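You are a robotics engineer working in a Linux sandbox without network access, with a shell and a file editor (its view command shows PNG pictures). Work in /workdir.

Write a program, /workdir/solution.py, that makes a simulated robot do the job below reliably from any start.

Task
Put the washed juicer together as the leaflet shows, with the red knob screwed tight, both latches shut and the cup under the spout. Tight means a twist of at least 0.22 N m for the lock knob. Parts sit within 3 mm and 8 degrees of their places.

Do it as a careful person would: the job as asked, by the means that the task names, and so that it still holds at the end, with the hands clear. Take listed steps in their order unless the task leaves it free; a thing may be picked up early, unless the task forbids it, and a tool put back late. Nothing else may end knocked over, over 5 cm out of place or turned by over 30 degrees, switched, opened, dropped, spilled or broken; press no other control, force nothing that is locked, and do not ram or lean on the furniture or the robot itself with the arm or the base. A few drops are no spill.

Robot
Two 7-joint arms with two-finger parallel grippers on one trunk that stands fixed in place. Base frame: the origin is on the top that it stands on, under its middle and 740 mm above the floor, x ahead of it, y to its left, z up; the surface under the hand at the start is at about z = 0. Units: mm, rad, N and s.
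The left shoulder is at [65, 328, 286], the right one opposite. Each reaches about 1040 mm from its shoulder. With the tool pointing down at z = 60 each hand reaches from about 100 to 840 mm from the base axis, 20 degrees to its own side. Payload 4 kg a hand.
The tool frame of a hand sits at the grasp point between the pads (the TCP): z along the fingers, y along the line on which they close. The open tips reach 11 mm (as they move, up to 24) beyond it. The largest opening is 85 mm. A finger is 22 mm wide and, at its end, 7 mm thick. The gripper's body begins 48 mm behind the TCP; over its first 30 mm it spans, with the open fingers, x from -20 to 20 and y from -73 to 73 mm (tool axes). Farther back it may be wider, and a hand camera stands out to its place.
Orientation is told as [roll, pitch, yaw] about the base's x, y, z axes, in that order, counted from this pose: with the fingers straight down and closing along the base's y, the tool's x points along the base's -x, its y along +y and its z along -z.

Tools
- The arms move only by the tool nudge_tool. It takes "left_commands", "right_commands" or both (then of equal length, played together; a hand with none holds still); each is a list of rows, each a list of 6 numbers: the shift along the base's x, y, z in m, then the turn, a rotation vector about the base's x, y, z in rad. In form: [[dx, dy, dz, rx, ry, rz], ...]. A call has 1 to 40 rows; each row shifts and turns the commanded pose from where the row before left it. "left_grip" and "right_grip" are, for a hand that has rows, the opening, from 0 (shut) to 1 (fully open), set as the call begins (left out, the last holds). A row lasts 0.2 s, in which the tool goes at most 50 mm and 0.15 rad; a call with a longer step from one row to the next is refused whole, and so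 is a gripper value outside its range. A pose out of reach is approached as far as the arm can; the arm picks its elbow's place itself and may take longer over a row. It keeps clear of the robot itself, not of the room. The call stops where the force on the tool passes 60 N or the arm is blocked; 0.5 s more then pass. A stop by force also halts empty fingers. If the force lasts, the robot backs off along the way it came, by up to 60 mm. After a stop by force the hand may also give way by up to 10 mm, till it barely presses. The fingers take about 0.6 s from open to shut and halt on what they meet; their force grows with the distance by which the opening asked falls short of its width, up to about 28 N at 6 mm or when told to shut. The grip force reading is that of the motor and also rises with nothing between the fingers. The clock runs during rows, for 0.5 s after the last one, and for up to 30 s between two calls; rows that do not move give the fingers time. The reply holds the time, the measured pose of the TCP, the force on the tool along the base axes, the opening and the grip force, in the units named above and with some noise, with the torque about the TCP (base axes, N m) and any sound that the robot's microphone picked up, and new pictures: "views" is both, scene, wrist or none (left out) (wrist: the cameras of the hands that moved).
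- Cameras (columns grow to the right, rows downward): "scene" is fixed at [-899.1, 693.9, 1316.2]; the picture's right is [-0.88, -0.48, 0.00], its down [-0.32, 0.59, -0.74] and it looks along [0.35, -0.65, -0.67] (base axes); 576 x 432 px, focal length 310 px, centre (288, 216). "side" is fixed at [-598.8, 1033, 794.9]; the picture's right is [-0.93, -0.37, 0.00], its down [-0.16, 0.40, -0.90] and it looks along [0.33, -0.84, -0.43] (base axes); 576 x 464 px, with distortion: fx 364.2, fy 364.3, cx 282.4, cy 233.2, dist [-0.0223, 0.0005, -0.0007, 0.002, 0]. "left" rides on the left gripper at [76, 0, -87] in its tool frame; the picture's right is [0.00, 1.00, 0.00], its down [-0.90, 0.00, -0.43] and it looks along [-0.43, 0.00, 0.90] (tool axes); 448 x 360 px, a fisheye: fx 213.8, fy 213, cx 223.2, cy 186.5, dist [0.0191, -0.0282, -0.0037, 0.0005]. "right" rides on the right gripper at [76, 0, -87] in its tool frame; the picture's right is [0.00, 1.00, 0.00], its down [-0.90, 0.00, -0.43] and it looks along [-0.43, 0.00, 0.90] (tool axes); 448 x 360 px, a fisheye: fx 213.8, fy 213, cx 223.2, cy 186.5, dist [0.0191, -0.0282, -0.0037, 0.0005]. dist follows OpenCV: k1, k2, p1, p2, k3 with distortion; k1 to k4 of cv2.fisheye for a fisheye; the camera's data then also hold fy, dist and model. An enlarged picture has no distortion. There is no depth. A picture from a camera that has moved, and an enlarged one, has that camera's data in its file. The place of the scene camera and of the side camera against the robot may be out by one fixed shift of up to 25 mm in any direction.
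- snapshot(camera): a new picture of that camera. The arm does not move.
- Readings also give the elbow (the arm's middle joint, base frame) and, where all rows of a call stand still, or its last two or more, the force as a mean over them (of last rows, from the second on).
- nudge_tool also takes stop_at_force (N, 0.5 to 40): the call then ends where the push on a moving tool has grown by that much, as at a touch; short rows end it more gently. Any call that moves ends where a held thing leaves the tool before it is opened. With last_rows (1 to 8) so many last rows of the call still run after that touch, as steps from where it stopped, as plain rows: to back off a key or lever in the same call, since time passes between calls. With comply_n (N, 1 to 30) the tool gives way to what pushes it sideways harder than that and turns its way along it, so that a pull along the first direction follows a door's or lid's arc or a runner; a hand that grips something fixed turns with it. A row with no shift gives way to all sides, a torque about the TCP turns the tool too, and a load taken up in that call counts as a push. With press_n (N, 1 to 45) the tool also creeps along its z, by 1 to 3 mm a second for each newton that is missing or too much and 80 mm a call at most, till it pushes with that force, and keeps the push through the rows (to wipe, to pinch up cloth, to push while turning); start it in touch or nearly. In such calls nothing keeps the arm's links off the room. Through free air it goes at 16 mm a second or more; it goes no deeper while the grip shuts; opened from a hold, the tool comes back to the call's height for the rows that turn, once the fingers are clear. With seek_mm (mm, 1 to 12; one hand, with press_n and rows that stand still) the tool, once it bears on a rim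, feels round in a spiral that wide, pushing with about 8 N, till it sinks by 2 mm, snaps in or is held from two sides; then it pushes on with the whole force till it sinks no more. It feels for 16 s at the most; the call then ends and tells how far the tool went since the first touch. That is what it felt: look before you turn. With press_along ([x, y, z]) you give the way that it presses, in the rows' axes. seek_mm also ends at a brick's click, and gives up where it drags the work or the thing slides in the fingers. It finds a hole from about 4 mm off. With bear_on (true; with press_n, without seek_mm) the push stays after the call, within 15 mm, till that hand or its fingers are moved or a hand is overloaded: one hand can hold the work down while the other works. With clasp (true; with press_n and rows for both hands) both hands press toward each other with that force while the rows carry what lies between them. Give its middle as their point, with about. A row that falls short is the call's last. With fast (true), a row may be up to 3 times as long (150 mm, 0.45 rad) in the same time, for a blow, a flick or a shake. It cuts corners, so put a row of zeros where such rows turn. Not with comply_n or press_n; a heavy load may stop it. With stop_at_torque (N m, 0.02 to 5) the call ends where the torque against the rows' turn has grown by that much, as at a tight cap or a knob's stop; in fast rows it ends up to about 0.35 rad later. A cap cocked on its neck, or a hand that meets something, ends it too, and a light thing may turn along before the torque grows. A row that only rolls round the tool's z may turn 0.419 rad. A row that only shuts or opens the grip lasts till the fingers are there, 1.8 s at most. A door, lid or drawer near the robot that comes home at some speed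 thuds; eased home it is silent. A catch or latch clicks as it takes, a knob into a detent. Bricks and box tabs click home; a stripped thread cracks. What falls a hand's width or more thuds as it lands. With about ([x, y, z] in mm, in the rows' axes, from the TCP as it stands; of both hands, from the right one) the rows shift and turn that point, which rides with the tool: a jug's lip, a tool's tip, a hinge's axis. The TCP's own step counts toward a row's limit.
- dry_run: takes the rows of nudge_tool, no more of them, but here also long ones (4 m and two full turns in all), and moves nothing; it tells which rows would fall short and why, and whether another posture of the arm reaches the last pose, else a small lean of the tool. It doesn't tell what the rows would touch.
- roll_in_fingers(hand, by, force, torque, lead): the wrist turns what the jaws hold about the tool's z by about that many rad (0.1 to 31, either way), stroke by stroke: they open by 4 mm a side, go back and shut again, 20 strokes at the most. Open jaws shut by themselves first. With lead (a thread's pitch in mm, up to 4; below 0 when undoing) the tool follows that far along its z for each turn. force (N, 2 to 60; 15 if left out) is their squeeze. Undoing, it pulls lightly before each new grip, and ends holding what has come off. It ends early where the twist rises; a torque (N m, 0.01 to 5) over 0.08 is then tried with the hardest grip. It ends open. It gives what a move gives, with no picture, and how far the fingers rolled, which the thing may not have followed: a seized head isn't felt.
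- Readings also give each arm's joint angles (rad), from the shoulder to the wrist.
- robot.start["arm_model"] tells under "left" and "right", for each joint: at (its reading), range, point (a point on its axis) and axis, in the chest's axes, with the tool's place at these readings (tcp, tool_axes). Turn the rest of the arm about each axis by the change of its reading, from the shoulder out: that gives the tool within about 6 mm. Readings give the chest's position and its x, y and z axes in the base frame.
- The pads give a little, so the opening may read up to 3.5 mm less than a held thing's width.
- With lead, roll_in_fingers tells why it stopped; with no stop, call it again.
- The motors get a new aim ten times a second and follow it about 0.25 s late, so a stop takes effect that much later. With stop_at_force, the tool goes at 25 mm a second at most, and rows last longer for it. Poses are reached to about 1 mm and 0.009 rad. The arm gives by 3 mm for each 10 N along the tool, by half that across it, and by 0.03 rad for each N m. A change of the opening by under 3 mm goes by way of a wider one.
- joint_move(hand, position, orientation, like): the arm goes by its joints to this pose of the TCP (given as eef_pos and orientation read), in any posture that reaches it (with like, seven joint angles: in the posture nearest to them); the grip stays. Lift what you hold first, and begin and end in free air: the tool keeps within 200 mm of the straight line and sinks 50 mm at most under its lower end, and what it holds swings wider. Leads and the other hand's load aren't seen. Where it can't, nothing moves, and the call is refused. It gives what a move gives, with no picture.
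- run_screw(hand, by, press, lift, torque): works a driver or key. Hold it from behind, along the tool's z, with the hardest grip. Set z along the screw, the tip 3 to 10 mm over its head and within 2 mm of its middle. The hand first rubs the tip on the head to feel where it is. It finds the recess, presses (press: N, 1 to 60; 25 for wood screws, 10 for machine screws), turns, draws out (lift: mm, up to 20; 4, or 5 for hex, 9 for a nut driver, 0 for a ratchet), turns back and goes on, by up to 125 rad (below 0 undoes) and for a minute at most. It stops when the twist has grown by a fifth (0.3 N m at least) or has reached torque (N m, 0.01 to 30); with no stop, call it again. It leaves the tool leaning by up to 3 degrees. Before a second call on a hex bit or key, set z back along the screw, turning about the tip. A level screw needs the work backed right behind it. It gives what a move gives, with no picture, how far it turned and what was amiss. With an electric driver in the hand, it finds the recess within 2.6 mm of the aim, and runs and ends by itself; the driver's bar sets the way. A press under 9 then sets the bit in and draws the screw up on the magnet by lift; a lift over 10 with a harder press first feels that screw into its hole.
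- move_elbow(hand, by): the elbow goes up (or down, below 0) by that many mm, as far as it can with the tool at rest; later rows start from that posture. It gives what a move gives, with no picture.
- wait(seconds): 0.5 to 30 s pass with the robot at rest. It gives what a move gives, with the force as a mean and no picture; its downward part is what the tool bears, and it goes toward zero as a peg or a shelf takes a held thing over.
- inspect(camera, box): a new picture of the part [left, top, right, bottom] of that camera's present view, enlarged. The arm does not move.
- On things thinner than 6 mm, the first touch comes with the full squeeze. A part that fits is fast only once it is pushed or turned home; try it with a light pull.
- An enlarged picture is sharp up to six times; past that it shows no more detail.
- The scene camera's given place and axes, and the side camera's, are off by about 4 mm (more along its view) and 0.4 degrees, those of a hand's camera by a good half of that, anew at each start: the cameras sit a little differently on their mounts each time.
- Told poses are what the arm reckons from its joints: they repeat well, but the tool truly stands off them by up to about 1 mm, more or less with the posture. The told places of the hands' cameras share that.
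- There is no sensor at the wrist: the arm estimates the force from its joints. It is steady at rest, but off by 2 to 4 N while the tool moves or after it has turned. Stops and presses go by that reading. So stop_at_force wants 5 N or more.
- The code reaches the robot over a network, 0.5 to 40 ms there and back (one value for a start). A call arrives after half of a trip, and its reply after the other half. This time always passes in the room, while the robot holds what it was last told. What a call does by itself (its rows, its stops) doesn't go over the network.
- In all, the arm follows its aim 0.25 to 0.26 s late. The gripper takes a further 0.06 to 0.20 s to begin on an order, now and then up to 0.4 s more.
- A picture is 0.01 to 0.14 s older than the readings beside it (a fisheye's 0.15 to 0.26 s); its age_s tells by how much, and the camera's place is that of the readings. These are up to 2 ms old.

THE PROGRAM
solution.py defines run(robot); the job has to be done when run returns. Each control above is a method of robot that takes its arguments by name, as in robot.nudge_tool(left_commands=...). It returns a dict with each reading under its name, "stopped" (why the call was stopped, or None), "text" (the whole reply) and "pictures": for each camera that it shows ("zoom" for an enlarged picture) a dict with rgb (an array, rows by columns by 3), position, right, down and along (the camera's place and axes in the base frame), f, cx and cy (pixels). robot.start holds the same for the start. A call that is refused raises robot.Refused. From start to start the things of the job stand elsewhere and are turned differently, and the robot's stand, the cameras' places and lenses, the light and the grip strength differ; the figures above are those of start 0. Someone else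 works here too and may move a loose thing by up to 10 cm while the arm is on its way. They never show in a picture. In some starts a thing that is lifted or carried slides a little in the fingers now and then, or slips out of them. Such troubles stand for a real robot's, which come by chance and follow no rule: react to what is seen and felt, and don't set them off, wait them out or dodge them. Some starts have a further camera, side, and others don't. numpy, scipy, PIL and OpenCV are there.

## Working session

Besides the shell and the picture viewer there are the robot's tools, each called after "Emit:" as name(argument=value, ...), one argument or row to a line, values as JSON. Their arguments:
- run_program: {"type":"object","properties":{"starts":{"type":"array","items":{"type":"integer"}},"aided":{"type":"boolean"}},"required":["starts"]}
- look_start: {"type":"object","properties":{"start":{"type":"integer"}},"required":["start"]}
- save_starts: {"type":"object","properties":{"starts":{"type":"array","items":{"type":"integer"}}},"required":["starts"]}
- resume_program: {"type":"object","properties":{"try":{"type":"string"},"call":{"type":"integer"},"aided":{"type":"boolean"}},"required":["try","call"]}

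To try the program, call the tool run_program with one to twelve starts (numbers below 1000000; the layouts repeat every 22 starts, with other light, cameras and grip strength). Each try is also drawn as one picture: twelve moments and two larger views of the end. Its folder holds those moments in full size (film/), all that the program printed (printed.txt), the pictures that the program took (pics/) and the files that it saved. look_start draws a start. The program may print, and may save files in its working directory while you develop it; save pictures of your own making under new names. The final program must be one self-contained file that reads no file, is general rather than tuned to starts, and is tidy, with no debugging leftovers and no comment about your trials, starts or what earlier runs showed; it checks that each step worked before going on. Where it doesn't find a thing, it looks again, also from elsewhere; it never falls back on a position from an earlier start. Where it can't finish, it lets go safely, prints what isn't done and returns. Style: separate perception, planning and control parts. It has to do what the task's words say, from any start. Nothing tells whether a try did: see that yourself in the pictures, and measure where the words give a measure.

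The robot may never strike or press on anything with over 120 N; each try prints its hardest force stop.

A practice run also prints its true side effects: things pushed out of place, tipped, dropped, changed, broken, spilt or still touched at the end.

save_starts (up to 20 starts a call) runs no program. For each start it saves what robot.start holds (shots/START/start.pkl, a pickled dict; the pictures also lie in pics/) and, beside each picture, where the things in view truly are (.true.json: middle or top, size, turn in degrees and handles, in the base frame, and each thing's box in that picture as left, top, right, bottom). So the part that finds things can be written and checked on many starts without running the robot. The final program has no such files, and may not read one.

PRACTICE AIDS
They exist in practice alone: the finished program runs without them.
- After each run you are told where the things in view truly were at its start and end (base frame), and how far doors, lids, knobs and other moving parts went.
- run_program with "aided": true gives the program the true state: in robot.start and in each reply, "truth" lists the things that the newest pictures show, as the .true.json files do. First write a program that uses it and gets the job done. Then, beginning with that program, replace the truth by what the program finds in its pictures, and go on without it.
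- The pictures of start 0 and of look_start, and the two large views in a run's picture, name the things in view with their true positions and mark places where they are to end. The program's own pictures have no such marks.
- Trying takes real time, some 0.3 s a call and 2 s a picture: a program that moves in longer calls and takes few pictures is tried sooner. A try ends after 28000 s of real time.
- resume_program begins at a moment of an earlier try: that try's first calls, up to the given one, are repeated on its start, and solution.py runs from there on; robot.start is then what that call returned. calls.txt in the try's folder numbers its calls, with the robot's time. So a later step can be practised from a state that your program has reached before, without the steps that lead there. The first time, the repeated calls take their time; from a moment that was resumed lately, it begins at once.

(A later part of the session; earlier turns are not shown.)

```bash
cd /workdir && grep -v "^      \." runs/014_start0/log.txt | cut -c1-230 | head -150
```

```text
[47 t46 c6] found motor unit #0 at[ 399.19 -156.34    0.  ] s0.80 n1304 err[ 2.19 -0.98  0.  ] yaw0.0 tilt0.0/0 age0
[47 t46 c11] found bowl #0 at[ 430.36 -502.11    0.  ] s0.70 n1086 err[-0.23  1.77 -0.5 ] yaw-0.9 tilt0.0/0 age0
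[47 t46 c17] leaflet #0 at[ 646.11 -389.36    0.  ] s0.90 n317 
[47 t46 c17] leaflet #0 at[653.62 601.62   0.  ] s0.89 n301 
[47 t46 c19] leaflet #0 at[325.13 479.56   0.  ] s0.85 n737 
[47 t46 c20] found feed dish #0 at[337.22  29.02   0.  ] s0.77 n606 err[ 3.22 -0.98  0.  ] yaw0.0 tilt0.0/0 age0
[47 t46 c21] found basket #0 at[600.45 -25.52   0.  ] s0.85 n415 err[ 6.45 -2.52  0.  ] yaw-1.1 tilt0.0/0 age0
[47 t46 c23] found cover #0 at[520.84 250.37   0.  ] s0.75 n711 err[ 3.49 -1.02 -0.  ] yaw-0.5 tilt0.0/0 age0
[47 t46 c26] found pulp drawer #0 at[  38.44 -527.36    0.  ] s0.60 n289 err[4.89 0.51 0.  ] yaw0.4 tilt0.0/0 age0
[47 t46 c26] found seal collar #0 at[139.24 223.01   0.  ] s0.82 n223 err[ 1.24  0.01 -0.5 ] yaw0.0 tilt0.0/0 age0
[47 t46 c26] found cup #0 at[ 176.45 -303.98    0.  ] s0.74 n203 err[2.45 0.02 0.  ] yaw0.0 tilt0.0/0 age0
[47 t46 c28] found pusher #0 at[277.33 183.12   0.  ] s0.77 n279 err[3.33 0.12 0.  ] yaw0.0 tilt0.0/0 age0
[47 t46 c30] found lock knob #0 at[ 510.17 -175.81    0.  ] s0.70 n108 err[ 1.17 -1.81  0.  ] yaw0.0 tilt0.0/0 age0
[47 t46 c30] found coupling #0 at[209.29 -19.17   0.  ] s0.74 n198 err[ 2.29 -0.17 -0.  ] yaw1.1 tilt0.0/0 age0
[47 t46 c33] found spout tip #0 at[345.43 795.51   0.  ] s0.68 n38 err[223.43 676.51  -0.5 ] yaw22.7 tilt0.0/0 age0
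[47 t46 c36] plan pulp drawer Pick(hand='right', grasp=np.int64(12), opening=26.5, lift=array([ 24.68, -21.13,  89.27])) [ 0.34  0.   -0.94] 2.500 [[-69.99  -1.23 100.  ]  [-69.99  -1.23   2.5 ]] 18.500 True
[62 t92 c38] calibrated right motor unit #1 at[ 397.31 -156.2    -0.07] s0.86 n0 err[ 0.12 -0.59 -0.06] yaw-0.3 tilt0.0/0 age0 [ 2.57  3.32 -6.02] [ 0.35 -0.21 -0.07]
[65 t100 c39] sight pulp drawer #2 at[  32.29 -527.6    -1.05] s0.72 n682 err[-0.99  0.19 -1.09] yaw0.6 tilt0.5/0 age0
[68 t102 c39] sight pulp drawer #3 at[  33.04 -527.94   -0.55] s0.66 n708 err[-0.24 -0.19 -0.58] yaw0.4 tilt0.4/0 age0
[71 t107 c39] shut 2.900 2.500
[73 t109 c40] load pulp drawer #6 at[  56.24 -547.65   89.28] s0.69 n535 err[-0.84  0.83 -0.73] yaw-0.7 tilt0.8/0 age0 slid [-0.24  0.15 -0.19] [-0.04 -0.85  0.2 ] 2.900
[76 t115 c41] load pulp drawer #9 at[ 216.62 -160.21  110.36] s0.59 n533 err[ 0.44 -2.29 -0.72] yaw-0.1 tilt1.3/1 age0 slid [-2.8   0.19  0.49] [-0.01  0.47  0.2 ] 2.900
[78 t115 c41] assembly motor unit #10 at[ 398.3  -157.31   -0.26] s0.71 n1551 err[ 1.05 -1.69 -0.29] yaw-0.3 tilt0.1/0 age0
[78 t115 c42] mate motor unit #10 at[ 398.39 -157.27   -0.34] s0.68 n1370 err[ 1.15 -1.66 -0.36] yaw-0.2 tilt0.1/0 age0
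[78 t115 c42] aim 2.386 0.023
[84 t129 c42] in pulp drawer #10 at[ 285.58 -159.45   11.32] s0.00 n0 err[ 0.6  -2.54 -0.67] yaw-0.3 tilt0.1/1 age0 [-0.16 -0.42  2.17] [-4.9  0.7  0.5]  
[85 t130 c42] pressed pulp drawer #10 at[ 285.39 -160.01   10.98] s0.00 n0 err[ 0.59 -2.02 -0.95] yaw-0.3 tilt0.4/1 age0 [ 0.04 -0.82  1.97] [-8.8  0.8 -1.4]  
[90 t134 c42] assembly motor unit #11 at[ 397.58 -156.76    0.25] s0.71 n1506 err[ 0.43 -1.21  0.24] yaw-0.2 tilt0.1/0 age0
[90 t134 c42] check pulp drawer #12 at[ 284.91 -160.2     9.12] s0.80 n848 err[ 0.04 -2.05 -0.83] yaw-0.2 tilt0.5/0 age0 [ 1.87 -0.1  -0.75] 1.695 0.009
[90 t134 c43] plan cup Pick(hand='left', grasp=np.int64(154), opening=82, lift=array([14.29,  8.25, 93.56])) [-0.15 -0.09 -0.98] 58 [[ -0.08   0.08 110.  ]] 67 True
[107 t162 c47] calibrated left motor unit #13 at[ 398.94 -155.18    0.27] s0.80 n0 err[1.47 0.42 0.13] yaw-0.5 tilt0.2/0 age0 [-0.24 -0.85  3.68] [0.05 0.22 0.17]
[110 t168 c47] sight cup #14 at[ 176.58 -303.04    0.04] s0.65 n496 err[2.45 0.87 0.04] yaw0.0 tilt0.2/0 age0
[113 t170 c48] sight cup #15 at[ 175.83 -304.17    0.39] s0.72 n550 err[ 1.69 -0.08  0.39] yaw0.0 tilt0.2/0 age0
[116 t174 c48] shut 56.400 58
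[118 t176 c49] load cup #18 at[ 189.72 -296.56   92.05] s0.68 n519 err[ 0.09 -0.79 -0.95] yaw0.0 tilt0.6/0 age0 slid [-0.99  0.47  1.99] [ 0.64 -0.09 -0.16] 56.400
[121 t181 c50] load cup #21 at[ 398.95 -263.11  117.16] s0.69 n530 err[ 0.68 -0.76  0.15] yaw0.0 tilt1.0/1 age0 slid [-1.36  0.65  1.7 ] [ 0.37  0.51 -0.01] 56.400
[123 t181 c51] assembly motor unit #22 at[ 399.52 -155.21    0.54] s0.77 n1102 err[2.   0.41 0.38] yaw-0.6 tilt0.2/0 age0
[123 t181 c52] mate motor unit #22 at[ 399.58 -155.      0.72] s0.81 n1247 err[2.06 0.46 0.5 ] yaw-0.6 tilt0.3/0 age0
[123 t181 c52] aim 3.269 0.018
[127 t187 c52] in cup #22 at[ 400.7  -261.42    7.79] s0.00 n0 err[ 1.67  0.53 -0.21] yaw0.0 tilt0.1/0 age0 [ 0.3   0.51 -0.51] [-1.5  0.9  0.8]  
[132 t191 c52] assembly motor unit #23 at[ 399.24 -155.22    0.09] s0.82 n915 err[1.76 0.54 0.  ] yaw-0.7 tilt0.1/0 age0
[132 t191 c54] check cup #24 at[ 400.64 -261.      8.12] s0.77 n521 err[1.59 0.93 0.12] yaw0.0 tilt0.1/0 age0 [1.5  0.22 0.12] 1.428 0.002
[132 t191 c54] plan bowl Pick(hand='right', grasp=np.int64(2), opening=27, lift=array([ 0.,  0., 95.])) [ 0.17  0.   -0.98] 3 [[-0.11 -0.05 65.  ]] 19 True
[137 t206 c55] sight bowl #25 at[ 431.13 -503.36   -1.27] s0.84 n768 err[ 0.16  0.29 -1.86] yaw-0.4 tilt0.1/0 age0
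[140 t207 c55] sight bowl #26 at[ 430.86 -503.15   -0.4 ] s0.90 n658 err[-0.07  0.54 -1.  ] yaw-0.5 tilt0.1/0 age0
[142 t211 c55] shut 3.600 3
[144 t213 c56] load bowl #27 at[ 427.1  -504.58   97.2 ] s0.72 n643 err[-0.98 -1.8  -0.14] yaw1.3 tilt1.4/1 age0 slid [-2.43 -0.15  0.36] [-0.64 -0.27  1.29] 3.600
[147 t218 c57] load bowl #29 at[ 398.4  -155.26  159.25] s0.87 n653 err[ 0.24 -0.54  0.03] yaw-0.3 tilt0.7/1 age0 slid [-1.54 -0.63 -0.43] [-0.08 -0.02  3.12] 3.600
[149 t218 c58] assembly motor unit #30 at[ 397.58 -156.25   -0.  ] s0.95 n221 err[ 0.4  -0.64  0.01] yaw-0.4 tilt0.0/0 age0
[149 t218 c58] mate motor unit #30 at[ 397.65 -156.3     0.  ] s0.97 n383 err[ 0.46 -0.65  0.02] yaw-0.4 tilt0.0/0 age0
[149 t218 c58] aim 2.958 0.036
[154 t226 c58] in bowl #30 at[ 397.12 -156.02   94.96] s0.00 n0 err[ 0.53 -0.66 -0.35] yaw-0.1 tilt0.3/0 age0 [-0.37 -0.07  0.25] [ 0.2 -0.8  0.7] stopped in row 15 (right hand): the force on the tool changed by as much as was ask
[155 t228 c58] pressed bowl #30 at[ 397.08 -156.     95.08] s0.00 n0 err[ 0.45 -0.65 -0.31] yaw-0.1 tilt0.2/0 age0 [-0.47 -0.07  0.25] [-0.8 -3.1 11.2]  
[160 t233 c59] assembly motor unit #31 at[ 398.04 -156.75   -0.21] s0.83 n369 err[ 0.86 -1.11 -0.2 ] yaw-0.3 tilt0.1/0 age0
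[160 t233 c60] check bowl #32 at[ 397.68 -156.14   95.13] s0.82 n1582 err[ 0.98 -0.68 -0.29] yaw-0.2 tilt0.1/0 age0 [-0.54 -0.33  0.34] 0.671 0.003
[160 t233 c60] plan spout tip Pick(hand='left', grasp=np.int64(2), opening=41, lift=array([ 0.,  0., 95.])) [ 0.17  0.   -0.98] 25 [[  0.35 -30.95  60.03]  [  0.36 -31.     0.03]] 41 True
[165 t246 c61] sight spout tip #34 at[353.4  802.48   0.07] s0.10 n260 err[231.4  683.48  -0.43] yaw-157.2 tilt0.0/0 age0
[165 t246 c61] MISHAP the spout tip is not where it was
[178 t259 c61] revisit spout tip #34 at[346.89 801.19   0.  ] s0.27 n131 err[224.89 682.19  -0.5 ] yaw25.4 tilt0.0/0 age0
[178 t259 c63] found spout tip None
[220 t292 c64] revisit seal collar #34 at[138.28 223.55   0.  ] s0.84 n214 err[ 0.28  0.55 -0.5 ] yaw0.0 tilt0.0/0 age0
[220 t292 c65] revisit coupling #34 at[207.87 -18.49   0.  ] s0.75 n200 err[ 0.87  0.51 -0.  ] yaw1.4 tilt0.0/0 age0
[220 t292 c65] revisit basket #34 at[595.88 -25.17   0.  ] s0.80 n419 err[ 1.88 -2.17 -0.  ] yaw-1.3 tilt0.0/0 age0
[220 t292 c65] revisit lock knob #34 at[ 509.06 -175.95    0.  ] s0.65 n53 err[ 0.06 -1.95  0.  ] yaw0.0 tilt0.0/0 age0
[220 t292 c65] revisit cover #34 at[518.11 250.72   0.  ] s0.74 n463 err[ 0.57 -0.   -0.  ] yaw-1.5 tilt0.0/0 age0
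[220 t292 c66] revisit feed dish #34 at[335.22  29.53   0.  ] s0.74 n606 err[ 1.22 -0.47  0.  ] yaw0.0 tilt0.0/0 age0
[220 t292 c66] revisit pusher #34 at[275.63 182.93   0.  ] s0.77 n274 err[ 1.63 -0.07  0.  ] yaw0.0 tilt0.0/0 age0
[220 t292 c71] found spout tip #34 at[196.96 836.85   0.  ] s0.74 n77 err[ 74.96 717.85  -0.5 ] yaw-148.2 tilt0.0/0 age0
[220 t292 c71] plan spout tip Pick(hand='left', grasp=np.int64(11), opening=49, lift=array([ 0.,  0., 95.])) [ 0.17  0.   -0.98] 25 [[  0.35 -30.95  60.03]  [  0.36 -31.     0.03]] 41 True
[225 t307 c72] sight spout tip #36 at[197.92 837.76  -0.17] s0.30 n256 err[ 75.92 718.76  -0.67] yaw31.6 tilt0.0/0 age0
[225 t307 c72] MISHAP the spout tip is not where it was
[238 t320 c72] revisit spout tip #36 at[195.72 838.9    0.  ] s0.33 n46 err[ 73.72 719.9   -0.5 ] yaw-153.4 tilt0.0/0 age0
[238 t320 c74] found spout tip None
[280 t353 c75] revisit seal collar #36 at[138.16 223.67   0.  ] s0.83 n218 err[ 0.16  0.67 -0.5 ] yaw0.0 tilt0.0/0 age0
[280 t353 c75] revisit coupling #36 at[207.74 -18.57   0.  ] s0.73 n197 err[ 0.74  0.43 -0.  ] yaw1.3 tilt0.0/0 age0
[280 t353 c75] revisit basket #36 at[595.63 -25.31   0.  ] s0.82 n418 err[ 1.63 -2.31 -0.  ] yaw-3.1 tilt0.0/0 age0
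[280 t353 c75] revisit lock knob #36 at[ 509.12 -176.17    0.  ] s0.67 n53 err[ 0.12 -2.17  0.  ] yaw0.0 tilt0.0/0 age0
[280 t353 c75] revisit cover #36 at[517.87 250.8    0.  ] s0.75 n464 err[ 0.42 -0.22 -0.  ] yaw-1.0 tilt0.0/0 age0
[280 t353 c75] revisit feed dish #36 at[334.94  29.45   0.  ] s0.78 n611 err[ 0.94 -0.55  0.  ] yaw0.0 tilt0.0/0 age0
[280 t353 c76] revisit pusher #36 at[275.55 182.46   0.  ] s0.76 n291 err[ 1.55 -0.54  0.  ] yaw0.0 tilt0.0/0 age0
[280 t353 c79] found spout tip #36 at[123.92 119.77   0.  ] s0.69 n73 err[ 1.92  0.77 -0.5 ] yaw1.4 tilt0.0/0 age0
[280 t353 c80] plan spout tip Pick(hand='right', grasp=np.int64(27), opening=57, lift=array([ 0.,  0., 95.])) [ 0.  0. -1.] 33 [array([ 0.,  0., 70.])] 49 False
[283 t368 c81] revisit seal collar #36 at[137.89 222.17   0.  ] s0.89 n150 err[-0.11 -0.83 -0.5 ] yaw0.0 tilt0.0/0 age0
[283 t368 c81] revisit coupling #36 at[205.56 -19.2    0.  ] s0.58 n28 err[-1.44 -0.2   0.  ] yaw0.4 tilt0.0/0 age0
[283 t368 c81] revisit pusher #36 at[275.16 181.93   0.  ] s0.71 n15 err[ 1.16 -1.07  0.  ] yaw0.0 tilt0.0/0 age0
[284 t368 c81] sight spout tip #38 at[122.23 118.7    0.66] s0.68 n265 err[ 0.26 -0.32  0.16] yaw-0.5 tilt0.2/0 age0
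[288 t370 c82] sight spout tip #40 at[122.59 118.8    1.1 ] s0.71 n357 err[ 0.62 -0.24  0.6 ] yaw-0.5 tilt0.2/0 age0
[292 t377 c82] shut 32.900 33
[294 t379 c82] load spout tip #41 at[122.3  118.48  96.48] s0.96 n252 err[-0.73 -0.5   0.98] yaw-0.6 tilt0.2/0 age0 slid [ 0.34 -0.55  0.54] [ 0.03 -0.01  0.13] 32.900
[297 t382 c82] load spout tip #42 at[481.48  59.17  68.87] s0.96 n248 err[0.4  0.25 1.37] yaw0.5 tilt0.5/0 age0 slid [0.14 0.41 0.65] [-0.46 -0.23 -0.09] 32.900
[303 t389 c82] sight spout tip #44 at[479.82  60.42   0.55] s0.81 n330 err[-0.17  0.36  0.05] yaw0.1 tilt0.3/0 age0
[303 t389 c83] plan spout tip Pick(hand='right', grasp=np.int64(0), opening=49, lift=array([ 0.,  0., 95.])) [ 0.  0. -1.] 25 [[  0.35 -30.95  60.03]  [  0.36 -31.     0.03]] 41 True
[306 t393 c83] revisit basket #44 at[594.89 -24.82   0.  ] s0.90 n325 err[ 0.89 -1.82 -0.  ] yaw-0.5 tilt0.0/0 age0
[306 t393 c83] revisit cover #44 at[517.88 251.14   0.  ] s0.71 n159 err[ 0.52 -0.21 -0.  ] yaw-0.5 tilt0.0/0 age0
[306 t393 c83] revisit feed dish #44 at[334.78  29.01   0.  ] s0.79 n101 err[ 0.78 -0.99  0.  ] yaw0.0 tilt0.0/0 age0
[307 t393 c84] sight spout tip #46 at[479.65  59.61   0.22] s0.90 n256 err[-0.39 -0.37 -0.28] yaw-0.2 tilt0.2/0 age0
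[310 t396 c84] sight spout tip #48 at[479.82  60.28  -0.16] s0.75 n323 err[-0.15  0.28 -0.66] yaw-0.2 tilt0.1/0 age0
[314 t401 c84] shut 25.300 25
[316 t403 c84] load spout tip #49 at[477.4   59.56  94.67] s0.93 n209 err[ 0.19 -0.31  0.17] yaw0.5 tilt1.2/0 age0 slid [-1.96  0.55  0.23] [-0.4   1.26 -0.81] 25.300
[319 t408 c85] load spout tip #50 at[ 399.12 -289.8   162.69] s0.95 n185 err[ 0.19 -0.69  0.19] yaw0.3 tilt0.6/1 age0 slid [-2.75  0.09  0.04] [-0.08  0.67 -0.56] 25.300
[321 t408 c86] assembly motor unit #51 at[ 397.54 -155.8    -0.33] s0.74 n1070 err[ 0.4  -0.23 -0.32] yaw-0.4 tilt0.0/0 age0
[321 t408 c86] mate bowl #51 at[ 397.58 -155.78   94.57] s0.87 n1101 err[ 0.84 -0.3  -0.89] yaw-0.3 tilt0.2/0 age0
[321 t408 c86] aim 2.014 0.013
[326 t417 c86] in spout tip #51 at[ 398.99 -256.82  102.17] s0.00 n0 err[-0.05 -0.83  0.67] yaw-0.3 tilt0.2/0 age0 [ 0.13 -0.06  0.39] [ 0.7 -4.5  4.4]  
[327 t419 c86] pressed spout tip #51 at[ 398.88 -256.89  102.28] s0.00 n0 err[-0.16 -0.83 -0.22] yaw-0.6 tilt0.4/1 age0 [0.03 0.04 0.49] [  0.  -11.8   5.5]  
[332 t423 c87] assembly motor unit #52 at[ 396.94 -156.01   -0.15] s0.75 n906 err[ 0.13 -0.55 -0.02] yaw-0.1 tilt0.2/0 age0
[332 t423 c87] check spout tip #53 at[ 398.59 -256.99  101.78] s0.87 n279 err[-0.37 -1.01  0.28] yaw-0.5 tilt0.2/0 age0 [ 0.03 -0.28 -0.21] 0.330 0.008
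[332 t423 c89] plan seal collar Pick(hand='right', grasp=np.int64(118), opening=80, lift=array([ 0.,  0., 95.])) [-0.17  0.   -0.98] 56 [[ 0.23  0.   62.  ]] 72 True
[336 t430 c89] sight seal collar #54 at[137.02 222.27  -0.08] s0.91 n571 err[-1.   -0.72 -0.58] yaw0.0 tilt0.2/0 age0
[339 t431 c89] sight seal collar #55 at[137.53 222.06  -0.22] s0.94 n631 err[-0.5  -0.94 -0.72] yaw0.0 tilt0.2/0 age0
[341 t436 c89] shut 56.000 56
[343 t438 c89] load seal collar #56 at[137.   221.77  94.16] s0.98 n564 err[-1.   -0.14 -0.34] yaw0.0 tilt0.7/1 age0 slid [-0.35  0.36  0.57] [-0.59 -0.07 -0.21] 56.000
[346 t442 c90] load seal collar #57 at[ 398.06 -156.74  160.07] s0.98 n569 err[ 0.08 -0.7  -0.43] yaw0.0 tilt0.3/0 age0 slid [-0.29  0.22  0.04] [-0.72  0.2  -0.44] 56.000
[348 t442 c91] assembly motor unit #58 at[ 397.02 -155.84   -0.6 ] s0.77 n761 err[-0.25 -0.21 -0.64] yaw-0.1 tilt0.2/0 age0
[348 t442 c91] mate motor unit #58 at[ 397.2  -156.16   -0.81] s0.86 n454 err[-0.   -0.57 -0.82] yaw-0.1 tilt0.2/0 age0
[348 t442 c91] aim 1.391 0.005
[353 t449 c91] in seal collar #58 at[ 397.25 -155.82   98.17] s0.00 n0 err[-0.74  0.18 -0.33] yaw0.0 tilt0.1/0 age0 [0.28 0.14 0.98] [0.  0.2 5.9]  
[354 t451 c91] pressed seal collar #58 at[ 397.22 -155.83   98.17] s0.00 n0 err[-0.76  0.17 -0.33] yaw0.0 tilt0.2/0 age0 [0.28 0.14 0.98] [-1.7 -0.8 13.1]  
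[359 t455 c92] assembly motor unit #59 at[ 396.98 -156.17   -0.44] s0.78 n1130 err[-0.26 -0.48 -0.42] yaw-0.5 tilt0.0/0 age0
[359 t455 c92] check seal collar #60 at[ 397.22 -156.45   97.68] s0.92 n668 err[-0.79 -0.42 -0.82] yaw0.0 tilt0.2/0 age0 [ 0.34 -0.14  0.12] 0.353 0.004
[359 t455 c92] plan coupling Pick(hand='right', grasp=np.int64(2), opening=48.2, lift=array([ 0.,  0., 95.])) [ 0.   -0.17 -0.98] 24.200 [[ 0.01  0.01 45.  ]] 40.200 True
[362 t460 c92] revisit feed dish #60 at[333.32  30.11   0.  ] s0.77 n281 err[-0.68  0.11  0.  ] yaw0.0 tilt0.0/0 age0
[363 t460 c93] sight coupling #61 at[207.06 -19.79  -0.76] s0.89 n615 err[ 0.06 -0.82 -0.76] yaw0.1 tilt0.2/0 age0
[366 t462 c93] sight coupling #62 at[206.55 -20.99  -1.8 ] s0.88 n739 err[38.55 42.98 -1.8 ] yaw-0.8 tilt0.2/0 age0
[369 t467 c93] shut 0.000 24.200
[369 t467 c93] MISHAP the fingers missed the coupling
[382 t480 c94] revisit coupling #62 at[208.64 -20.87   0.  ] s0.23 n199 err[53.64 58.13 -0.  ] yaw-20.7 tilt0.0/0 age0
[382 t480 c94] revisit basket #62 at[594.42 -25.43   0.  ] s0.82 n533 err[ 0.42 -2.43 -0.  ] yaw0.7 tilt0.0/0 age0
[382 t480 c94] revisit cover #62 at[517.1  249.24   0.  ] s0.71 n324 err[-0.31 -1.94 -0.  ] yaw-0.8 tilt0.0/0 age0
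[382 t480 c94] revisit feed dish #62 at[334.23  28.09   0.  ] s0.74 n471 err[ 0.23 -1.91  0.  ] yaw0.0 tilt0.0/0 age0
[382 t480 c94] revisit pusher #62 at[274.15 181.23   0.  ] s0.75 n257 err[ 0.15 -1.77  0.  ] yaw0.0 tilt0.0/0 age0
[382 t480 c95] found coupling #62 at[155.22 -80.49   0.  ] s0.74 n221 err[ 0.22 -1.49 -0.  ] yaw0.8 tilt0.0/0 age0
[382 t480 c95] plan coupling Pick(hand='left', grasp=np.int64(9), opening=48.2, lift=array([ 0.,  0., 95.])) [ 0.  0. -1.] 24.200 [[ 0.01  0.01 45.  ]] 40.200 True
[388 t494 c95] revisit feed dish #62 at[336.88  28.58   0.  ] s0.84 n154 err[ 2.88 -1.42  0.  ] yaw0.0 tilt0.0/0 age0
[389 t494 c95] sight coupling #63 at[156.84 -78.68  -0.84] s0.89 n625 err[ 1.82  0.34 -0.84] yaw0.0 tilt0.2/0 age0
[392 t496 c96] sight coupling #64 at[156.69 -78.32  -0.7 ] s0.88 n770 err[ 1.67  0.71 -0.7 ] yaw0.0 tilt0.3/0 age0
[394 t500 c96] shut 23.900 24.200
[396 t502 c96] load coupling #65 at[157.2  -78.    94.42] s0.89 n494 err[ 1.13  1.05 -0.58] yaw-0.5 tilt0.6/0 age0 slid [-0.46 -0.2   0.01] [ 0.46  0.19 -0.09] 23.900
[399 t505 c96] load coupling #66 at[ 396.83 -156.33  159.34] s0.92 n495 err[ 0.83  0.66 -0.66] yaw0.1 tilt0.1/0 age0 slid [-0.58 -0.26 -0.3 ] [ 0.41  0.21 -0.14] 23.900
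[401 t505 c97] assembly motor unit #67 at[ 398.65 -155.09    0.06] s0.72 n824 err[ 1.19  0.69 -0.01] yaw-0.8 tilt0.1/0 age0
[401 t505 c97] mate motor unit #67 at[ 398.52 -155.05    0.01] s0.77 n409 err[ 1.21  0.52 -0.07] yaw-0.4 tilt0.1/0 age0
[401 t505 c97] aim 1.969 0.009
[406 t512 c97] in coupling #67 at[ 398.59 -154.83  113.84] s0.00 n0 err[ 1.57  1.16 -0.16] yaw-0.5 tilt0.1/0 age0 [ 0.19  0.25 -0.47] [-0.5  1.5  4.8]  
[407 t514 c97] pressed coupling #67 at[ 398.62 -154.88  113.74] s0.00 n0 err[ 1.59  1.12 -0.26] yaw-0.4 tilt0.2/0 age0 [ 0.19  0.25 -0.57] [-2.4  3.7 12.1]  
[412 t518 c98] assembly motor unit #68 at[ 398.63 -154.64   -0.85] s0.79 n971 err[ 1.25  1.13 -0.88] yaw-0.6 tilt0.1/0 age0
[412 t518 c99] check coupling #69 at[ 398.16 -154.45  112.32] s0.87 n819 err[ 1.14  1.54 -1.68] yaw-0.5 tilt0.2/0 age0 [-0.22  0.29 -1.13] 1.188 0.003
[412 t518 c101] plan basket Pick(hand='left', grasp=np.int64(15), opening=42.2, lift=array([ 0.,  0., 95.])) [ 0.  0. -1.] 36.200 [[-0.05  0.02 42.  ]] 42.200 True
[415 t524 c102] revisit lock knob #69 at[ 508.81 -172.57    0.  ] s0.65 n99 err[-0.19  1.43  0.  ] yaw0.0 tilt0.0/0 age0
[415 t524 c102] revisit cover #69 at[521.14 252.92   0.  ] s0.71 n66 err[ 3.57  2.3  -0.  ] yaw-1.6 tilt0.0/0 age0
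[416 t524 c102] sight basket #70 at[595.   -21.55  -1.05] s0.88 n580 err[ 0.97  1.43 -1.05] yaw-0.9 tilt0.1/0 age0
```

```bash
cd /workdir && grep -v "^      \." runs/014_start0/log.txt | cut -c1-230 | sed -n 151,200p; echo; grep -n "in lock knob" runs/014_start19/log.txt | head -2 | cut -c1-200
```

```text
[419 t526 c102] sight basket #71 at[594.92 -22.44   0.22] s0.85 n610 err[0.88 0.56 0.22] yaw-0.8 tilt0.1/0 age0
[422 t531 c102] shut 35.500 36.200
[424 t533 c102] load basket #72 at[595.15 -21.23  95.85] s0.84 n439 err[ 0.23  1.68 -1.15] yaw-0.2 tilt0.4/1 age0 slid [-1.08 -0.34 -0.09] [ 0.03 -0.35  0.28] 35.500
[427 t536 c103] load basket #73 at[ 398.52 -154.59  159.32] s0.86 n440 err[ 1.39  1.36 -0.68] yaw-0.4 tilt0.4/0 age0 slid [-1.14 -0.68 -0.46] [ 0.05 -0.35  0.23] 35.500
[429 t536 c104] assembly motor unit #74 at[ 398.45 -154.7     0.19] s0.84 n491 err[1.29 0.89 0.2 ] yaw-0.4 tilt0.0/0 age0
[429 t536 c104] mate coupling #74 at[ 398.49 -154.7   114.49] s0.00 n0 err[1.5  1.3  0.49] yaw-0.4 tilt0.1/0 age0
[429 t536 c104] aim 1.186 0.007
[434 t542 c104] in basket #74 at[ 398.87 -154.08  117.61] s0.00 n0 err[ 1.78  0.86 -0.39] yaw-0.4 tilt0.3/0 age0 [ 0.24  0.54 -0.88] [ 0.4 -1.7  1. ]  
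[439 t546 c104] assembly motor unit #75 at[ 398.39 -154.73    0.05] s0.84 n740 err[1.19 0.86 0.04] yaw-0.4 tilt0.0/0 age0
[439 t546 c105] check basket #76 at[ 398.86 -154.63  117.13] s0.86 n940 err[ 1.82  0.34 -0.87] yaw-0.5 tilt0.2/0 age0 [ 0.34  0.36 -1.22] 1.303 0.004
[439 t546 c111] plan lock knob Pick(hand='right', grasp=np.int64(156), opening=37, lift=array([28.14, 16.25, 89.27])) [-0.3  -0.17 -0.94] 28 [array([ 0.,  0., 70.])] 44 False
[444 t565 c111] sight lock knob #77 at[ 508.1  -175.12   -0.92] s0.78 n382 err[-0.91 -1.11 -0.92] yaw0.0 tilt0.1/0 age0
[447 t567 c111] sight lock knob #78 at[ 507.38 -175.01   -1.22] s0.80 n462 err[-1.63 -1.01 -1.22] yaw0.0 tilt0.1/0 age0
[452 t573 c111] shut 27.900 28
[454 t575 c112] load lock knob #79 at[ 534.42 -159.78   88.11] s0.70 n362 err[-2.44 -1.73 -0.89] yaw0.0 tilt0.8/0 age0 slid [-0.69  0.51  0.52] [ 0.08 -0.75 -0.19] 27.900
[455 t575 c112] restoring posture
[456 t575 c112] NO WAY; swinging
[458 t577 c112] MISHAP the right hand finds no way
[459 t577 c112] restoring posture
[460 t577 c112] NO WAY; swinging
[462 t578 c112] MISHAP the right hand finds no way
[466 t583 c112] load lock knob #82 at[480.71  43.73  70.39] s0.70 n369 err[-1.31  1.8  -1.61] yaw0.0 tilt0.4/1 age0 slid [-0.36  0.2   0.64] [-0.07 -0.65 -0.26] 27.900
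[472 t590 c113] sight lock knob #83 at[479.84  42.87   0.23] s0.72 n474 err[-1.15  0.9   0.23] yaw0.0 tilt0.1/0 age0
[473 t590 c113] restoring posture
[474 t590 c113] NO WAY; swinging
[485 t603 c113] revisit lock knob #83 at[481.11  40.57   0.  ] s0.62 n54 err[ 0.11 -1.43  0.  ] yaw0.0 tilt0.0/0 age0
[485 t603 c113] revisit feed dish #83 at[334.1   28.27   0.  ] s0.76 n251 err[ 0.1  -1.73  0.  ] yaw0.0 tilt0.0/0 age0
[485 t603 c113] revisit pusher #83 at[274.18 181.2    0.  ] s0.74 n72 err[ 0.18 -1.8   0.  ] yaw0.0 tilt0.0/0 age0
[485 t603 c113] plan lock knob Pick(hand='right', grasp=np.int64(36), opening=52, lift=array([ 0.,  0., 95.])) [ 0.  0. -1.] 28 [[ 0.   -0.01 42.  ]] 44 True
[488 t608 c114] revisit cover #83 at[517.95 251.     0.  ] s0.67 n165 err[ 0.58 -0.28 -0.  ] yaw-0.6 tilt0.0/0 age0
[488 t608 c114] revisit feed dish #83 at[334.55  30.13   0.  ] s0.67 n81 err[0.55 0.13 0.  ] yaw0.0 tilt0.0/0 age0
[489 t608 c114] sight lock knob #84 at[481.1   41.37  -1.01] s0.89 n402 err[ 0.09 -0.63 -1.01] yaw0.0 tilt0.1/0 age0
[492 t610 c114] sight lock knob #85 at[480.76  41.23  -0.89] s0.72 n514 err[-0.25 -0.77 -0.89] yaw0.0 tilt0.1/0 age0
[494 t614 c114] shut 27.900 28
[496 t616 c114] load lock knob #86 at[480.62  41.2   94.29] s0.71 n440 err[-1.18 -1.72 -0.72] yaw0.0 tilt1.1/0 age0 slid [-0.03  0.92  0.01] [ 0.32 -1.01 -0.39] 27.900
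[499 t619 c114] load lock knob #87 at[ 398.6  -155.36  172.02] s0.73 n442 err[-1.41 -1.38 -0.98] yaw0.0 tilt0.1/1 age0 slid [-0.21  1.1  -0.23] [ 0.39 -0.86 -0.75] 27.900
[501 t619 c115] assembly motor unit #88 at[ 396.9  -156.12   -0.56] s0.77 n603 err[-0.33 -0.58 -0.6 ] yaw-0.3 tilt0.1/0 age0
[501 t619 c116] mate motor unit #88 at[ 397.09 -156.25   -0.55] s0.68 n203 err[-0.15 -0.72 -0.61] yaw-0.3 tilt0.1/0 age0
[501 t619 c116] aim 1.958 0.002
[506 t625 c116] in lock knob #88 at[ 395.93 -156.75  136.72] s0.00 n0 err[-1.05 -0.77 -1.28] yaw0.0 tilt0.2/0 age0 [-0.97 -0.5   7.27] [-0.5 -0.7  0.6] stopped in row 9 (right hand): the force on the tool changed by as much as was
[507 t626 c116] pressed lock knob #88 at[ 395.94 -156.68  136.72] s0.00 n0 err[-1.04 -1.69 -1.28] yaw0.0 tilt0.1/0 age0 [-0.97 -0.4   7.27] [-3.2 -2.1  5.7]  
[509 t628 c116] load lock knob #89 at[ 397.75 -155.9   169.53] s0.72 n446 err[-1.17 -0.94 -1.47] yaw0.0 tilt0.5/0 age0 slid [-0.21  0.98  0.36] [ 0.61 -1.32 -0.94] 27.900
[511 t628 c117] assembly motor unit #90 at[ 397.11 -155.95   -0.49] s0.80 n588 err[-0.17 -0.34 -0.54] yaw-0.4 tilt0.1/0 age0
[511 t628 c117] mate motor unit #90 at[ 397.15 -156.08   -0.5 ] s0.64 n197 err[-0.09 -0.54 -0.55] yaw-0.3 tilt0.1/0 age0
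[511 t628 c117] aim 2.187 0.008
[516 t634 c117] in lock knob #90 at[ 395.68 -156.52  136.23] s0.00 n0 err[-1.29 -0.55 -1.77] yaw0.0 tilt0.2/0 age0 [-1.25 -0.47  6.73] [-0.1  0.1 -0.2] stopped in row 10 (right hand): the force on the tool changed by as much as wa
[517 t641 c117] sought [-1.65 -0.67  6.53] [-0.7  0.3 -1.2] stopped in row 5 (right hand): it sank and bears again, or is held from two sides; the commanded pose is now the measured one 
[518 t643 c117] pressed lock knob #90 at[ 395.89 -156.47  136.03] s0.00 n0 err[-1.32 -0.6  -1.97] yaw0.0 tilt1.3/0 age0 [-1.65 -0.67  6.53] [-1.9 -0.4  3.4]  
[520 t645 c117] load lock knob #91 at[ 397.05 -156.21  168.76] s0.76 n448 err[-0.73 -1.13 -1.24] yaw0.0 tilt1.2/1 age0 slid [0.17 0.88 0.44] [ 0.37 -2.52 -1.16] 27.900
[522 t645 c118] assembly motor unit #92 at[ 397.25 -156.16   -0.7 ] s0.80 n579 err[-0.03 -0.59 -0.76] yaw-0.4 tilt0.1/0 age0

466:[324 t404 c92] in lock knob #76 at[ 377.63 -305.6   136.8 ] s0.00 n0 err[-1.35  0.42 -1.2 ] yaw0.0 tilt0.2/0 age0 [-0.32 -0.59  7.2 ] [ 0.  -1.5  3.5] stopped in row 8 (right hand): the force on t
481:[333 t414 c95] in lock knob #78 at[ 377.67 -305.68  136.48] s0.00 n0 err[-1.37  0.34 -1.52] yaw0.0 tilt0.2/0 age0 [-0.12 -0.93  6.86] [ 0.2 -3.2 -1.6] stopped in row 10 (right hand): the force on 
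```

```bash
cd /workdir && grep -v "^      \." runs/014_start14/log.txt | cut -c1-200 | head -24; echo; grep -v "^      \." runs/014_start21/log.txt | cut -c1-200 | head -60; ls runs/014_start14 runs/014_start21
```

```text
[47 t45 c6] found motor unit #0 at[ 418.94 -188.32    0.  ] s0.87 n1031 err[ 3.97  0.   -0.  ] yaw0.1 tilt0.0/0 age0
[47 t45 c8] found bowl #0 at[ 392.75 -456.38    0.  ] s0.83 n1286 err[ 3.57 -1.1  -0.5 ] yaw-0.5 tilt0.0/0 age0
[47 t45 c15] leaflet #0 at[654.15 603.9    0.  ] s0.89 n304 
[47 t45 c15] leaflet #0 at[ 655.59 -323.67    0.  ] s0.88 n270 
[47 t45 c16] leaflet #0 at[ 327.89 -340.94    0.  ] s0.76 n426 
[47 t45 c18] found feed dish #0 at[363.31   4.56   0.  ] s0.79 n414 err[4.31 0.56 0.  ] yaw0.0 tilt0.0/0 age0
[47 t45 c18] found basket #0 at[588.76  -3.36   0.  ] s0.82 n485 err[4.76 0.64 0.  ] yaw9.2 tilt0.0/0 age0
[47 t45 c20] found cover #0 at[443.68 219.84   0.  ] s0.83 n703 err[ 4.34  1.46 -0.  ] yaw-0.5 tilt0.0/0 age0
[47 t45 c22] found pulp drawer #0 at[  74.   -526.47    0.  ] s0.72 n305 err[ 1.9  -0.57  0.  ] yaw-0.1 tilt0.0/0 age0
[47 t45 c22] found seal collar #0 at[126.78 122.35   0.  ] s0.87 n227 err[ 4.78  1.35 -0.5 ] yaw0.0 tilt0.0/0 age0
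[47 t45 c22] found cup #0 at[ 199.36 -139.12    0.  ] s0.82 n287 err[4.36 0.88 0.  ] yaw0.0 tilt0.0/0 age0
[47 t45 c24] found pusher #0 at[221.77 287.66   0.  ] s0.77 n363 err[4.77 1.66 0.  ] yaw0.0 tilt0.0/0 age0
[47 t45 c25] found lock knob #0 at[ 214.86 -347.5     0.  ] s0.79 n113 err[ 2.86 -0.5   0.  ] yaw0.0 tilt0.0/0 age0
[47 t45 c25] found coupling #0 at[ 94.43 -54.69   0.  ] s0.77 n158 err[ 4.43  1.31 -0.  ] yaw2.3 tilt0.0/0 age0
[47 t45 c28] found spout tip #0 at[252.98  71.89   0.  ] s0.67 n73 err[ 4.98  0.89 -0.5 ] yaw-0.1 tilt0.0/0 age0
[47 t45 c39] MISHAP there is no way to handle the pulp drawer
[60 t86 c40] revisit pulp drawer #0 at[  74.12 -526.85    0.  ] s0.60 n211 err[ 2.06 -0.87  0.  ] yaw0.3 tilt0.0/0 age0
[60 t86 c40] revisit bowl #0 at[ 390.22 -456.55    0.  ] s0.63 n51 err[ 1.52 -2.19 -0.5 ] yaw0.8 tilt0.0/0 age0
[60 t86 c48] MISHAP there is no way to handle the pulp drawer
[73 t104 c48] revisit pulp drawer #0 at[  74.4  -526.83    0.  ] s0.65 n210 err[ 2.32 -0.88  0.  ] yaw0.2 tilt0.0/0 age0
[73 t104 c49] revisit bowl #0 at[ 394.41 -459.09    0.  ] s0.51 n52 err[ 4.36 -1.97 -0.5 ] yaw-3.2 tilt0.0/0 age0
[73 t104 c58] MISHAP there is no way to handle the pulp drawer
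[86 t124 c59] revisit pulp drawer #0 at[  74.36 -526.78    0.  ] s0.63 n211 err[ 2.31 -0.79  0.  ] yaw0.4 tilt0.0/0 age0
[86 t124 c59] revisit bowl #0 at[ 392.09 -454.31    0.  ] s0.49 n52 err[ 3.73 -0.57 -0.5 ] yaw1.8 tilt0.0/0 age0

[46 t38 c6] found motor unit #0 at[ 438.2  -659.78    0.  ] s0.85 n1126 err[3.17 3.54 0.  ] yaw0.0 tilt0.0/0 age0
[46 t38 c8] found bowl #0 at[ 464.55 -943.35    0.  ] s0.82 n1110 err[ 2.62  3.49 -0.5 ] yaw0.2 tilt0.0/0 age0
[46 t38 c15] leaflet #0 at[648.56 104.59   0.  ] s0.89 n313 
[46 t38 c15] leaflet #0 at[ 653.07 -845.77    0.  ] s0.73 n291 
[46 t38 c17] leaflet #0 at[ 327.32 -797.01    0.  ] s0.70 n443 
[46 t38 c18] found feed dish #0 at[ 169.95 -697.82    0.  ] s0.82 n485 err[2.95 4.18 0.  ] yaw0.0 tilt0.0/0 age0
[46 t38 c19] found basket #0 at[ 393.88 -462.86    0.  ] s0.84 n463 err[ 2.88  3.14 -0.  ] yaw-3.8 tilt0.0/0 age0
[46 t38 c20] found cover #0 at[ 441.31 -277.65    0.  ] s0.78 n477 err[3.07 3.63 0.  ] yaw0.1 tilt0.0/0 age0
[46 t38 c24] found pulp drawer #0 at[  137.21 -1029.65     0.  ] s0.63 n240 err[ 3.79  3.58 -0.  ] yaw-0.1 tilt0.0/0 age0
[46 t38 c24] found seal collar #0 at[ 196.45 -384.29    0.  ] s0.84 n238 err[ 3.45  4.71 -0.5 ] yaw0.0 tilt0.0/0 age0
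[46 t38 c27] found cup None
[46 t38 c28] found pusher #0 at[  88.01 -510.06    0.  ] s0.77 n173 err[4.01 3.94 0.  ] yaw0.0 tilt0.0/0 age0
[46 t38 c29] found lock knob #0 at[ 158.3  -816.07    0.  ] s0.82 n116 err[4.3  3.93 0.  ] yaw0.0 tilt0.0/0 age0
[46 t38 c30] found coupling #0 at[ 213.91 -553.95    0.  ] s0.77 n173 err[ 3.91  4.05 -0.  ] yaw-6.7 tilt0.0/0 age0
[46 t38 c31] found spout tip #0 at[ 180.06 -316.48    0.  ] s0.75 n66 err[ 3.06  4.52 -0.5 ] yaw-0.3 tilt0.0/0 age0
[91 t123 c33] revisit pulp drawer #0 at[  138.14 -1032.06     0.  ] s0.70 n258 err[ 4.8  1.2 -0. ] yaw-0.5 tilt0.0/0 age0
[91 t123 c33] revisit spout tip #0 at[ 181.01 -318.71    0.  ] s0.72 n100 err[ 4.01  2.29 -0.5 ] yaw-0.4 tilt0.0/0 age0
[91 t123 c34] revisit seal collar #0 at[ 197.79 -386.86    0.  ] s0.80 n290 err[ 4.79  2.14 -0.5 ] yaw0.0 tilt0.0/0 age0
[91 t123 c34] revisit coupling #0 at[ 214.53 -556.56    0.  ] s0.78 n209 err[ 4.53  1.44 -0.  ] yaw1.1 tilt0.0/0 age0
[91 t123 c34] revisit basket #0 at[ 395.09 -465.3     0.  ] s0.86 n574 err[ 4.09  0.7  -0.  ] yaw-1.8 tilt0.0/0 age0
[91 t123 c35] revisit lock knob #0 at[ 159.12 -818.21    0.  ] s0.81 n194 err[5.12 1.79 0.  ] yaw0.0 tilt0.0/0 age0
[91 t123 c35] revisit cover #0 at[ 442.3  -280.19    0.  ] s0.76 n688 err[ 4.06  1.03 -0.  ] yaw0.2 tilt0.0/0 age0
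[91 t123 c35] revisit feed dish #0 at[ 171.35 -700.49    0.  ] s0.83 n453 err[4.35 1.51 0.  ] yaw0.0 tilt0.0/0 age0
[91 t123 c35] revisit pusher #0 at[  88.9 -512.6    0. ] s0.78 n388 err[4.9 1.4 0. ] yaw0.0 tilt0.0/0 age0
[91 t123 c43] found cup None
[124 t165 c44] revisit spout tip #0 at[ 174.77 -318.98    0.  ] s0.75 n76 err[-2.23  2.02 -0.5 ] yaw-0.7 tilt0.0/0 age0
[124 t165 c44] revisit seal collar #0 at[ 191.56 -387.3     0.  ] s0.80 n246 err[-1.44  1.7  -0.5 ] yaw0.0 tilt0.0/0 age0
[124 t165 c44] revisit coupling #0 at[ 211.39 -552.03    0.  ] s0.76 n193 err[ 1.39  5.97 -0.  ] yaw0.0 tilt0.0/0 age0
[124 t165 c45] revisit basket #0 at[ 392.35 -461.21    0.  ] s0.83 n508 err[ 1.35  4.79 -0.  ] yaw-1.8 tilt0.0/0 age0
[124 t165 c45] revisit lock knob #0 at[ 155.85 -813.53    0.  ] s0.76 n70 err[1.85 6.47 0.  ] yaw0.0 tilt0.0/0 age0
[124 t165 c45] revisit cover #0 at[ 437.86 -278.49    0.  ] s0.77 n934 err[-0.33  2.5  -0.  ] yaw0.6 tilt0.0/0 age0
[124 t165 c45] revisit feed dish #0 at[ 167.65 -695.93    0.  ] s0.82 n369 err[0.65 6.07 0.  ] yaw0.0 tilt0.0/0 age0
[124 t165 c46] revisit pusher #0 at[  85.71 -508.32    0.  ] s0.69 n174 err[1.71 5.68 0.  ] yaw0.0 tilt0.0/0 age0
[124 t165 c64] found cup #0 at[ 500.98 -759.82    0.  ] s0.53 n330 err[267.98 127.18   0.  ] yaw0.0 tilt0.0/0 age0
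[124 t165 c82] MISHAP there is no way to handle the pulp drawer
[137 t204 c83] revisit cup #0 at[ 497.73 -754.89    0.  ] s0.21 n143 err[264.73 132.11   0.  ] yaw0.0 tilt0.0/0 age0
[137 t204 c83] revisit spout tip #0 at[ 180.51 -316.64    0.  ] s0.62 n31 err[ 3.51  4.36 -0.5 ] yaw-0.1 tilt0.0/0 age0
[137 t204 c83] revisit seal collar #0 at[ 196.96 -384.59    0.  ] s0.79 n103 err[ 3.96  4.41 -0.5 ] yaw0.0 tilt0.0/0 age0
[137 t204 c83] revisit coupling #0 at[ 213.98 -553.67    0.  ] s0.79 n189 err[ 3.98  4.33 -0.  ] yaw-0.4 tilt0.0/0 age0
[137 t204 c84] revisit basket #0 at[ 394.7  -462.94    0.  ] s0.83 n332 err[ 3.7   3.06 -0.  ] yaw-6.5 tilt0.0/0 age0
[137 t204 c84] revisit lock knob #0 at[ 157.72 -815.26    0.  ] s0.79 n72 err[3.72 4.74 0.  ] yaw0.0 tilt0.0/0 age0
[137 t204 c84] revisit cover #0 at[ 441.96 -278.11    0.  ] s0.78 n278 err[ 3.68  3.32 -0.  ] yaw-0.1 tilt0.0/0 age0
[137 t204 c84] revisit feed dish #0 at[ 170.08 -697.74    0.  ] s0.83 n375 err[3.08 4.26 0.  ] yaw0.0 tilt0.0/0 age0
[137 t204 c84] revisit pusher #0 at[  88.61 -510.19    0.  ] s0.68 n264 err[4.61 3.81 0.  ] yaw0.0 tilt0.0/0 age0
[137 t204 c89] found cup None
[181 t243 c90] revisit pulp drawer #0 at[  137.33 -1029.7      0.  ] s0.65 n239 err[ 3.89  3.52 -0.  ] yaw-0.0 tilt0.0/0 age0
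[181 t243 c90] revisit bowl #0 at[ 453.85 -944.      0.  ] s0.60 n9 err[-5.78 -1.53 -0.5 ] yaw6.7 tilt0.0/0 age0
[181 t243 c90] revisit spout tip #0 at[ 180.01 -316.76    0.  ] s0.76 n66 err[ 3.01  4.24 -0.5 ] yaw-0.2 tilt0.0/0 age0
[181 t243 c91] revisit seal collar #0 at[ 196.31 -384.63    0.  ] s0.83 n241 err[ 3.31  4.37 -0.5 ] yaw0.0 tilt0.0/0 age0
[181 t243 c91] revisit coupling #0 at[ 213.82 -554.04    0.  ] s0.76 n172 err[ 3.82  3.96 -0.  ] yaw-0.2 tilt0.0/0 age0
[181 t243 c91] revisit basket #0 at[ 393.8  -463.17    0.  ] s0.84 n463 err[ 2.8   2.83 -0.  ] yaw-1.4 tilt0.0/0 age0
[181 t243 c91] revisit lock knob #0 at[ 158.33 -815.98    0.  ] s0.85 n116 err[4.33 4.02 0.  ] yaw0.0 tilt0.0/0 age0
[181 t243 c91] revisit cover #0 at[ 441.25 -278.      0.  ] s0.76 n476 err[ 3.02  3.2  -0.  ] yaw0.2 tilt0.0/0 age0
[181 t243 c92] revisit feed dish #0 at[ 169.77 -697.97    0.  ] s0.83 n485 err[2.77 4.03 0.  ] yaw0.0 tilt0.0/0 age0
[181 t243 c92] revisit pusher #0 at[  87.61 -510.17    0.  ] s0.80 n169 err[3.61 3.83 0.  ] yaw0.0 tilt0.0/0 age0
[181 t243 c98] found cup None
[229 t309 c99] revisit pulp drawer #0 at[  137.74 -1032.29     0.  ] s0.70 n259 err[ 4.42  0.97 -0.  ] yaw-0.6 tilt0.0/0 age0
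[229 t309 c99] revisit spout tip #0 at[ 180.6  -318.74    0.  ] s0.74 n102 err[ 3.6   2.26 -0.5 ] yaw-0.5 tilt0.0/0 age0
[229 t309 c100] revisit seal collar #0 at[ 197.47 -386.77    0.  ] s0.83 n289 err[ 4.47  2.23 -0.5 ] yaw0.0 tilt0.0/0 age0
[229 t309 c100] revisit coupling #0 at[ 214.34 -556.26    0.  ] s0.79 n210 err[ 4.34  1.74 -0.  ] yaw0.6 tilt0.0/0 age0
runs/014_start14:
calls.txt
film
film.png
log.txt
pics
printed.txt
scan0047.pkl
scan0060.pkl
scan0073.pkl
scan0086.pkl
scan0099.pkl
scan0112.pkl
scan0125.pkl
scan0138.pkl
solution.py

runs/014_start21:
calls.txt
film
film.png
log.txt
pics
printed.txt
scan0046.pkl
scan0091.pkl
scan0124.pkl
scan0137.pkl
scan0181.pkl
scan0229.pkl
scan0268.pkl
solution.py
```

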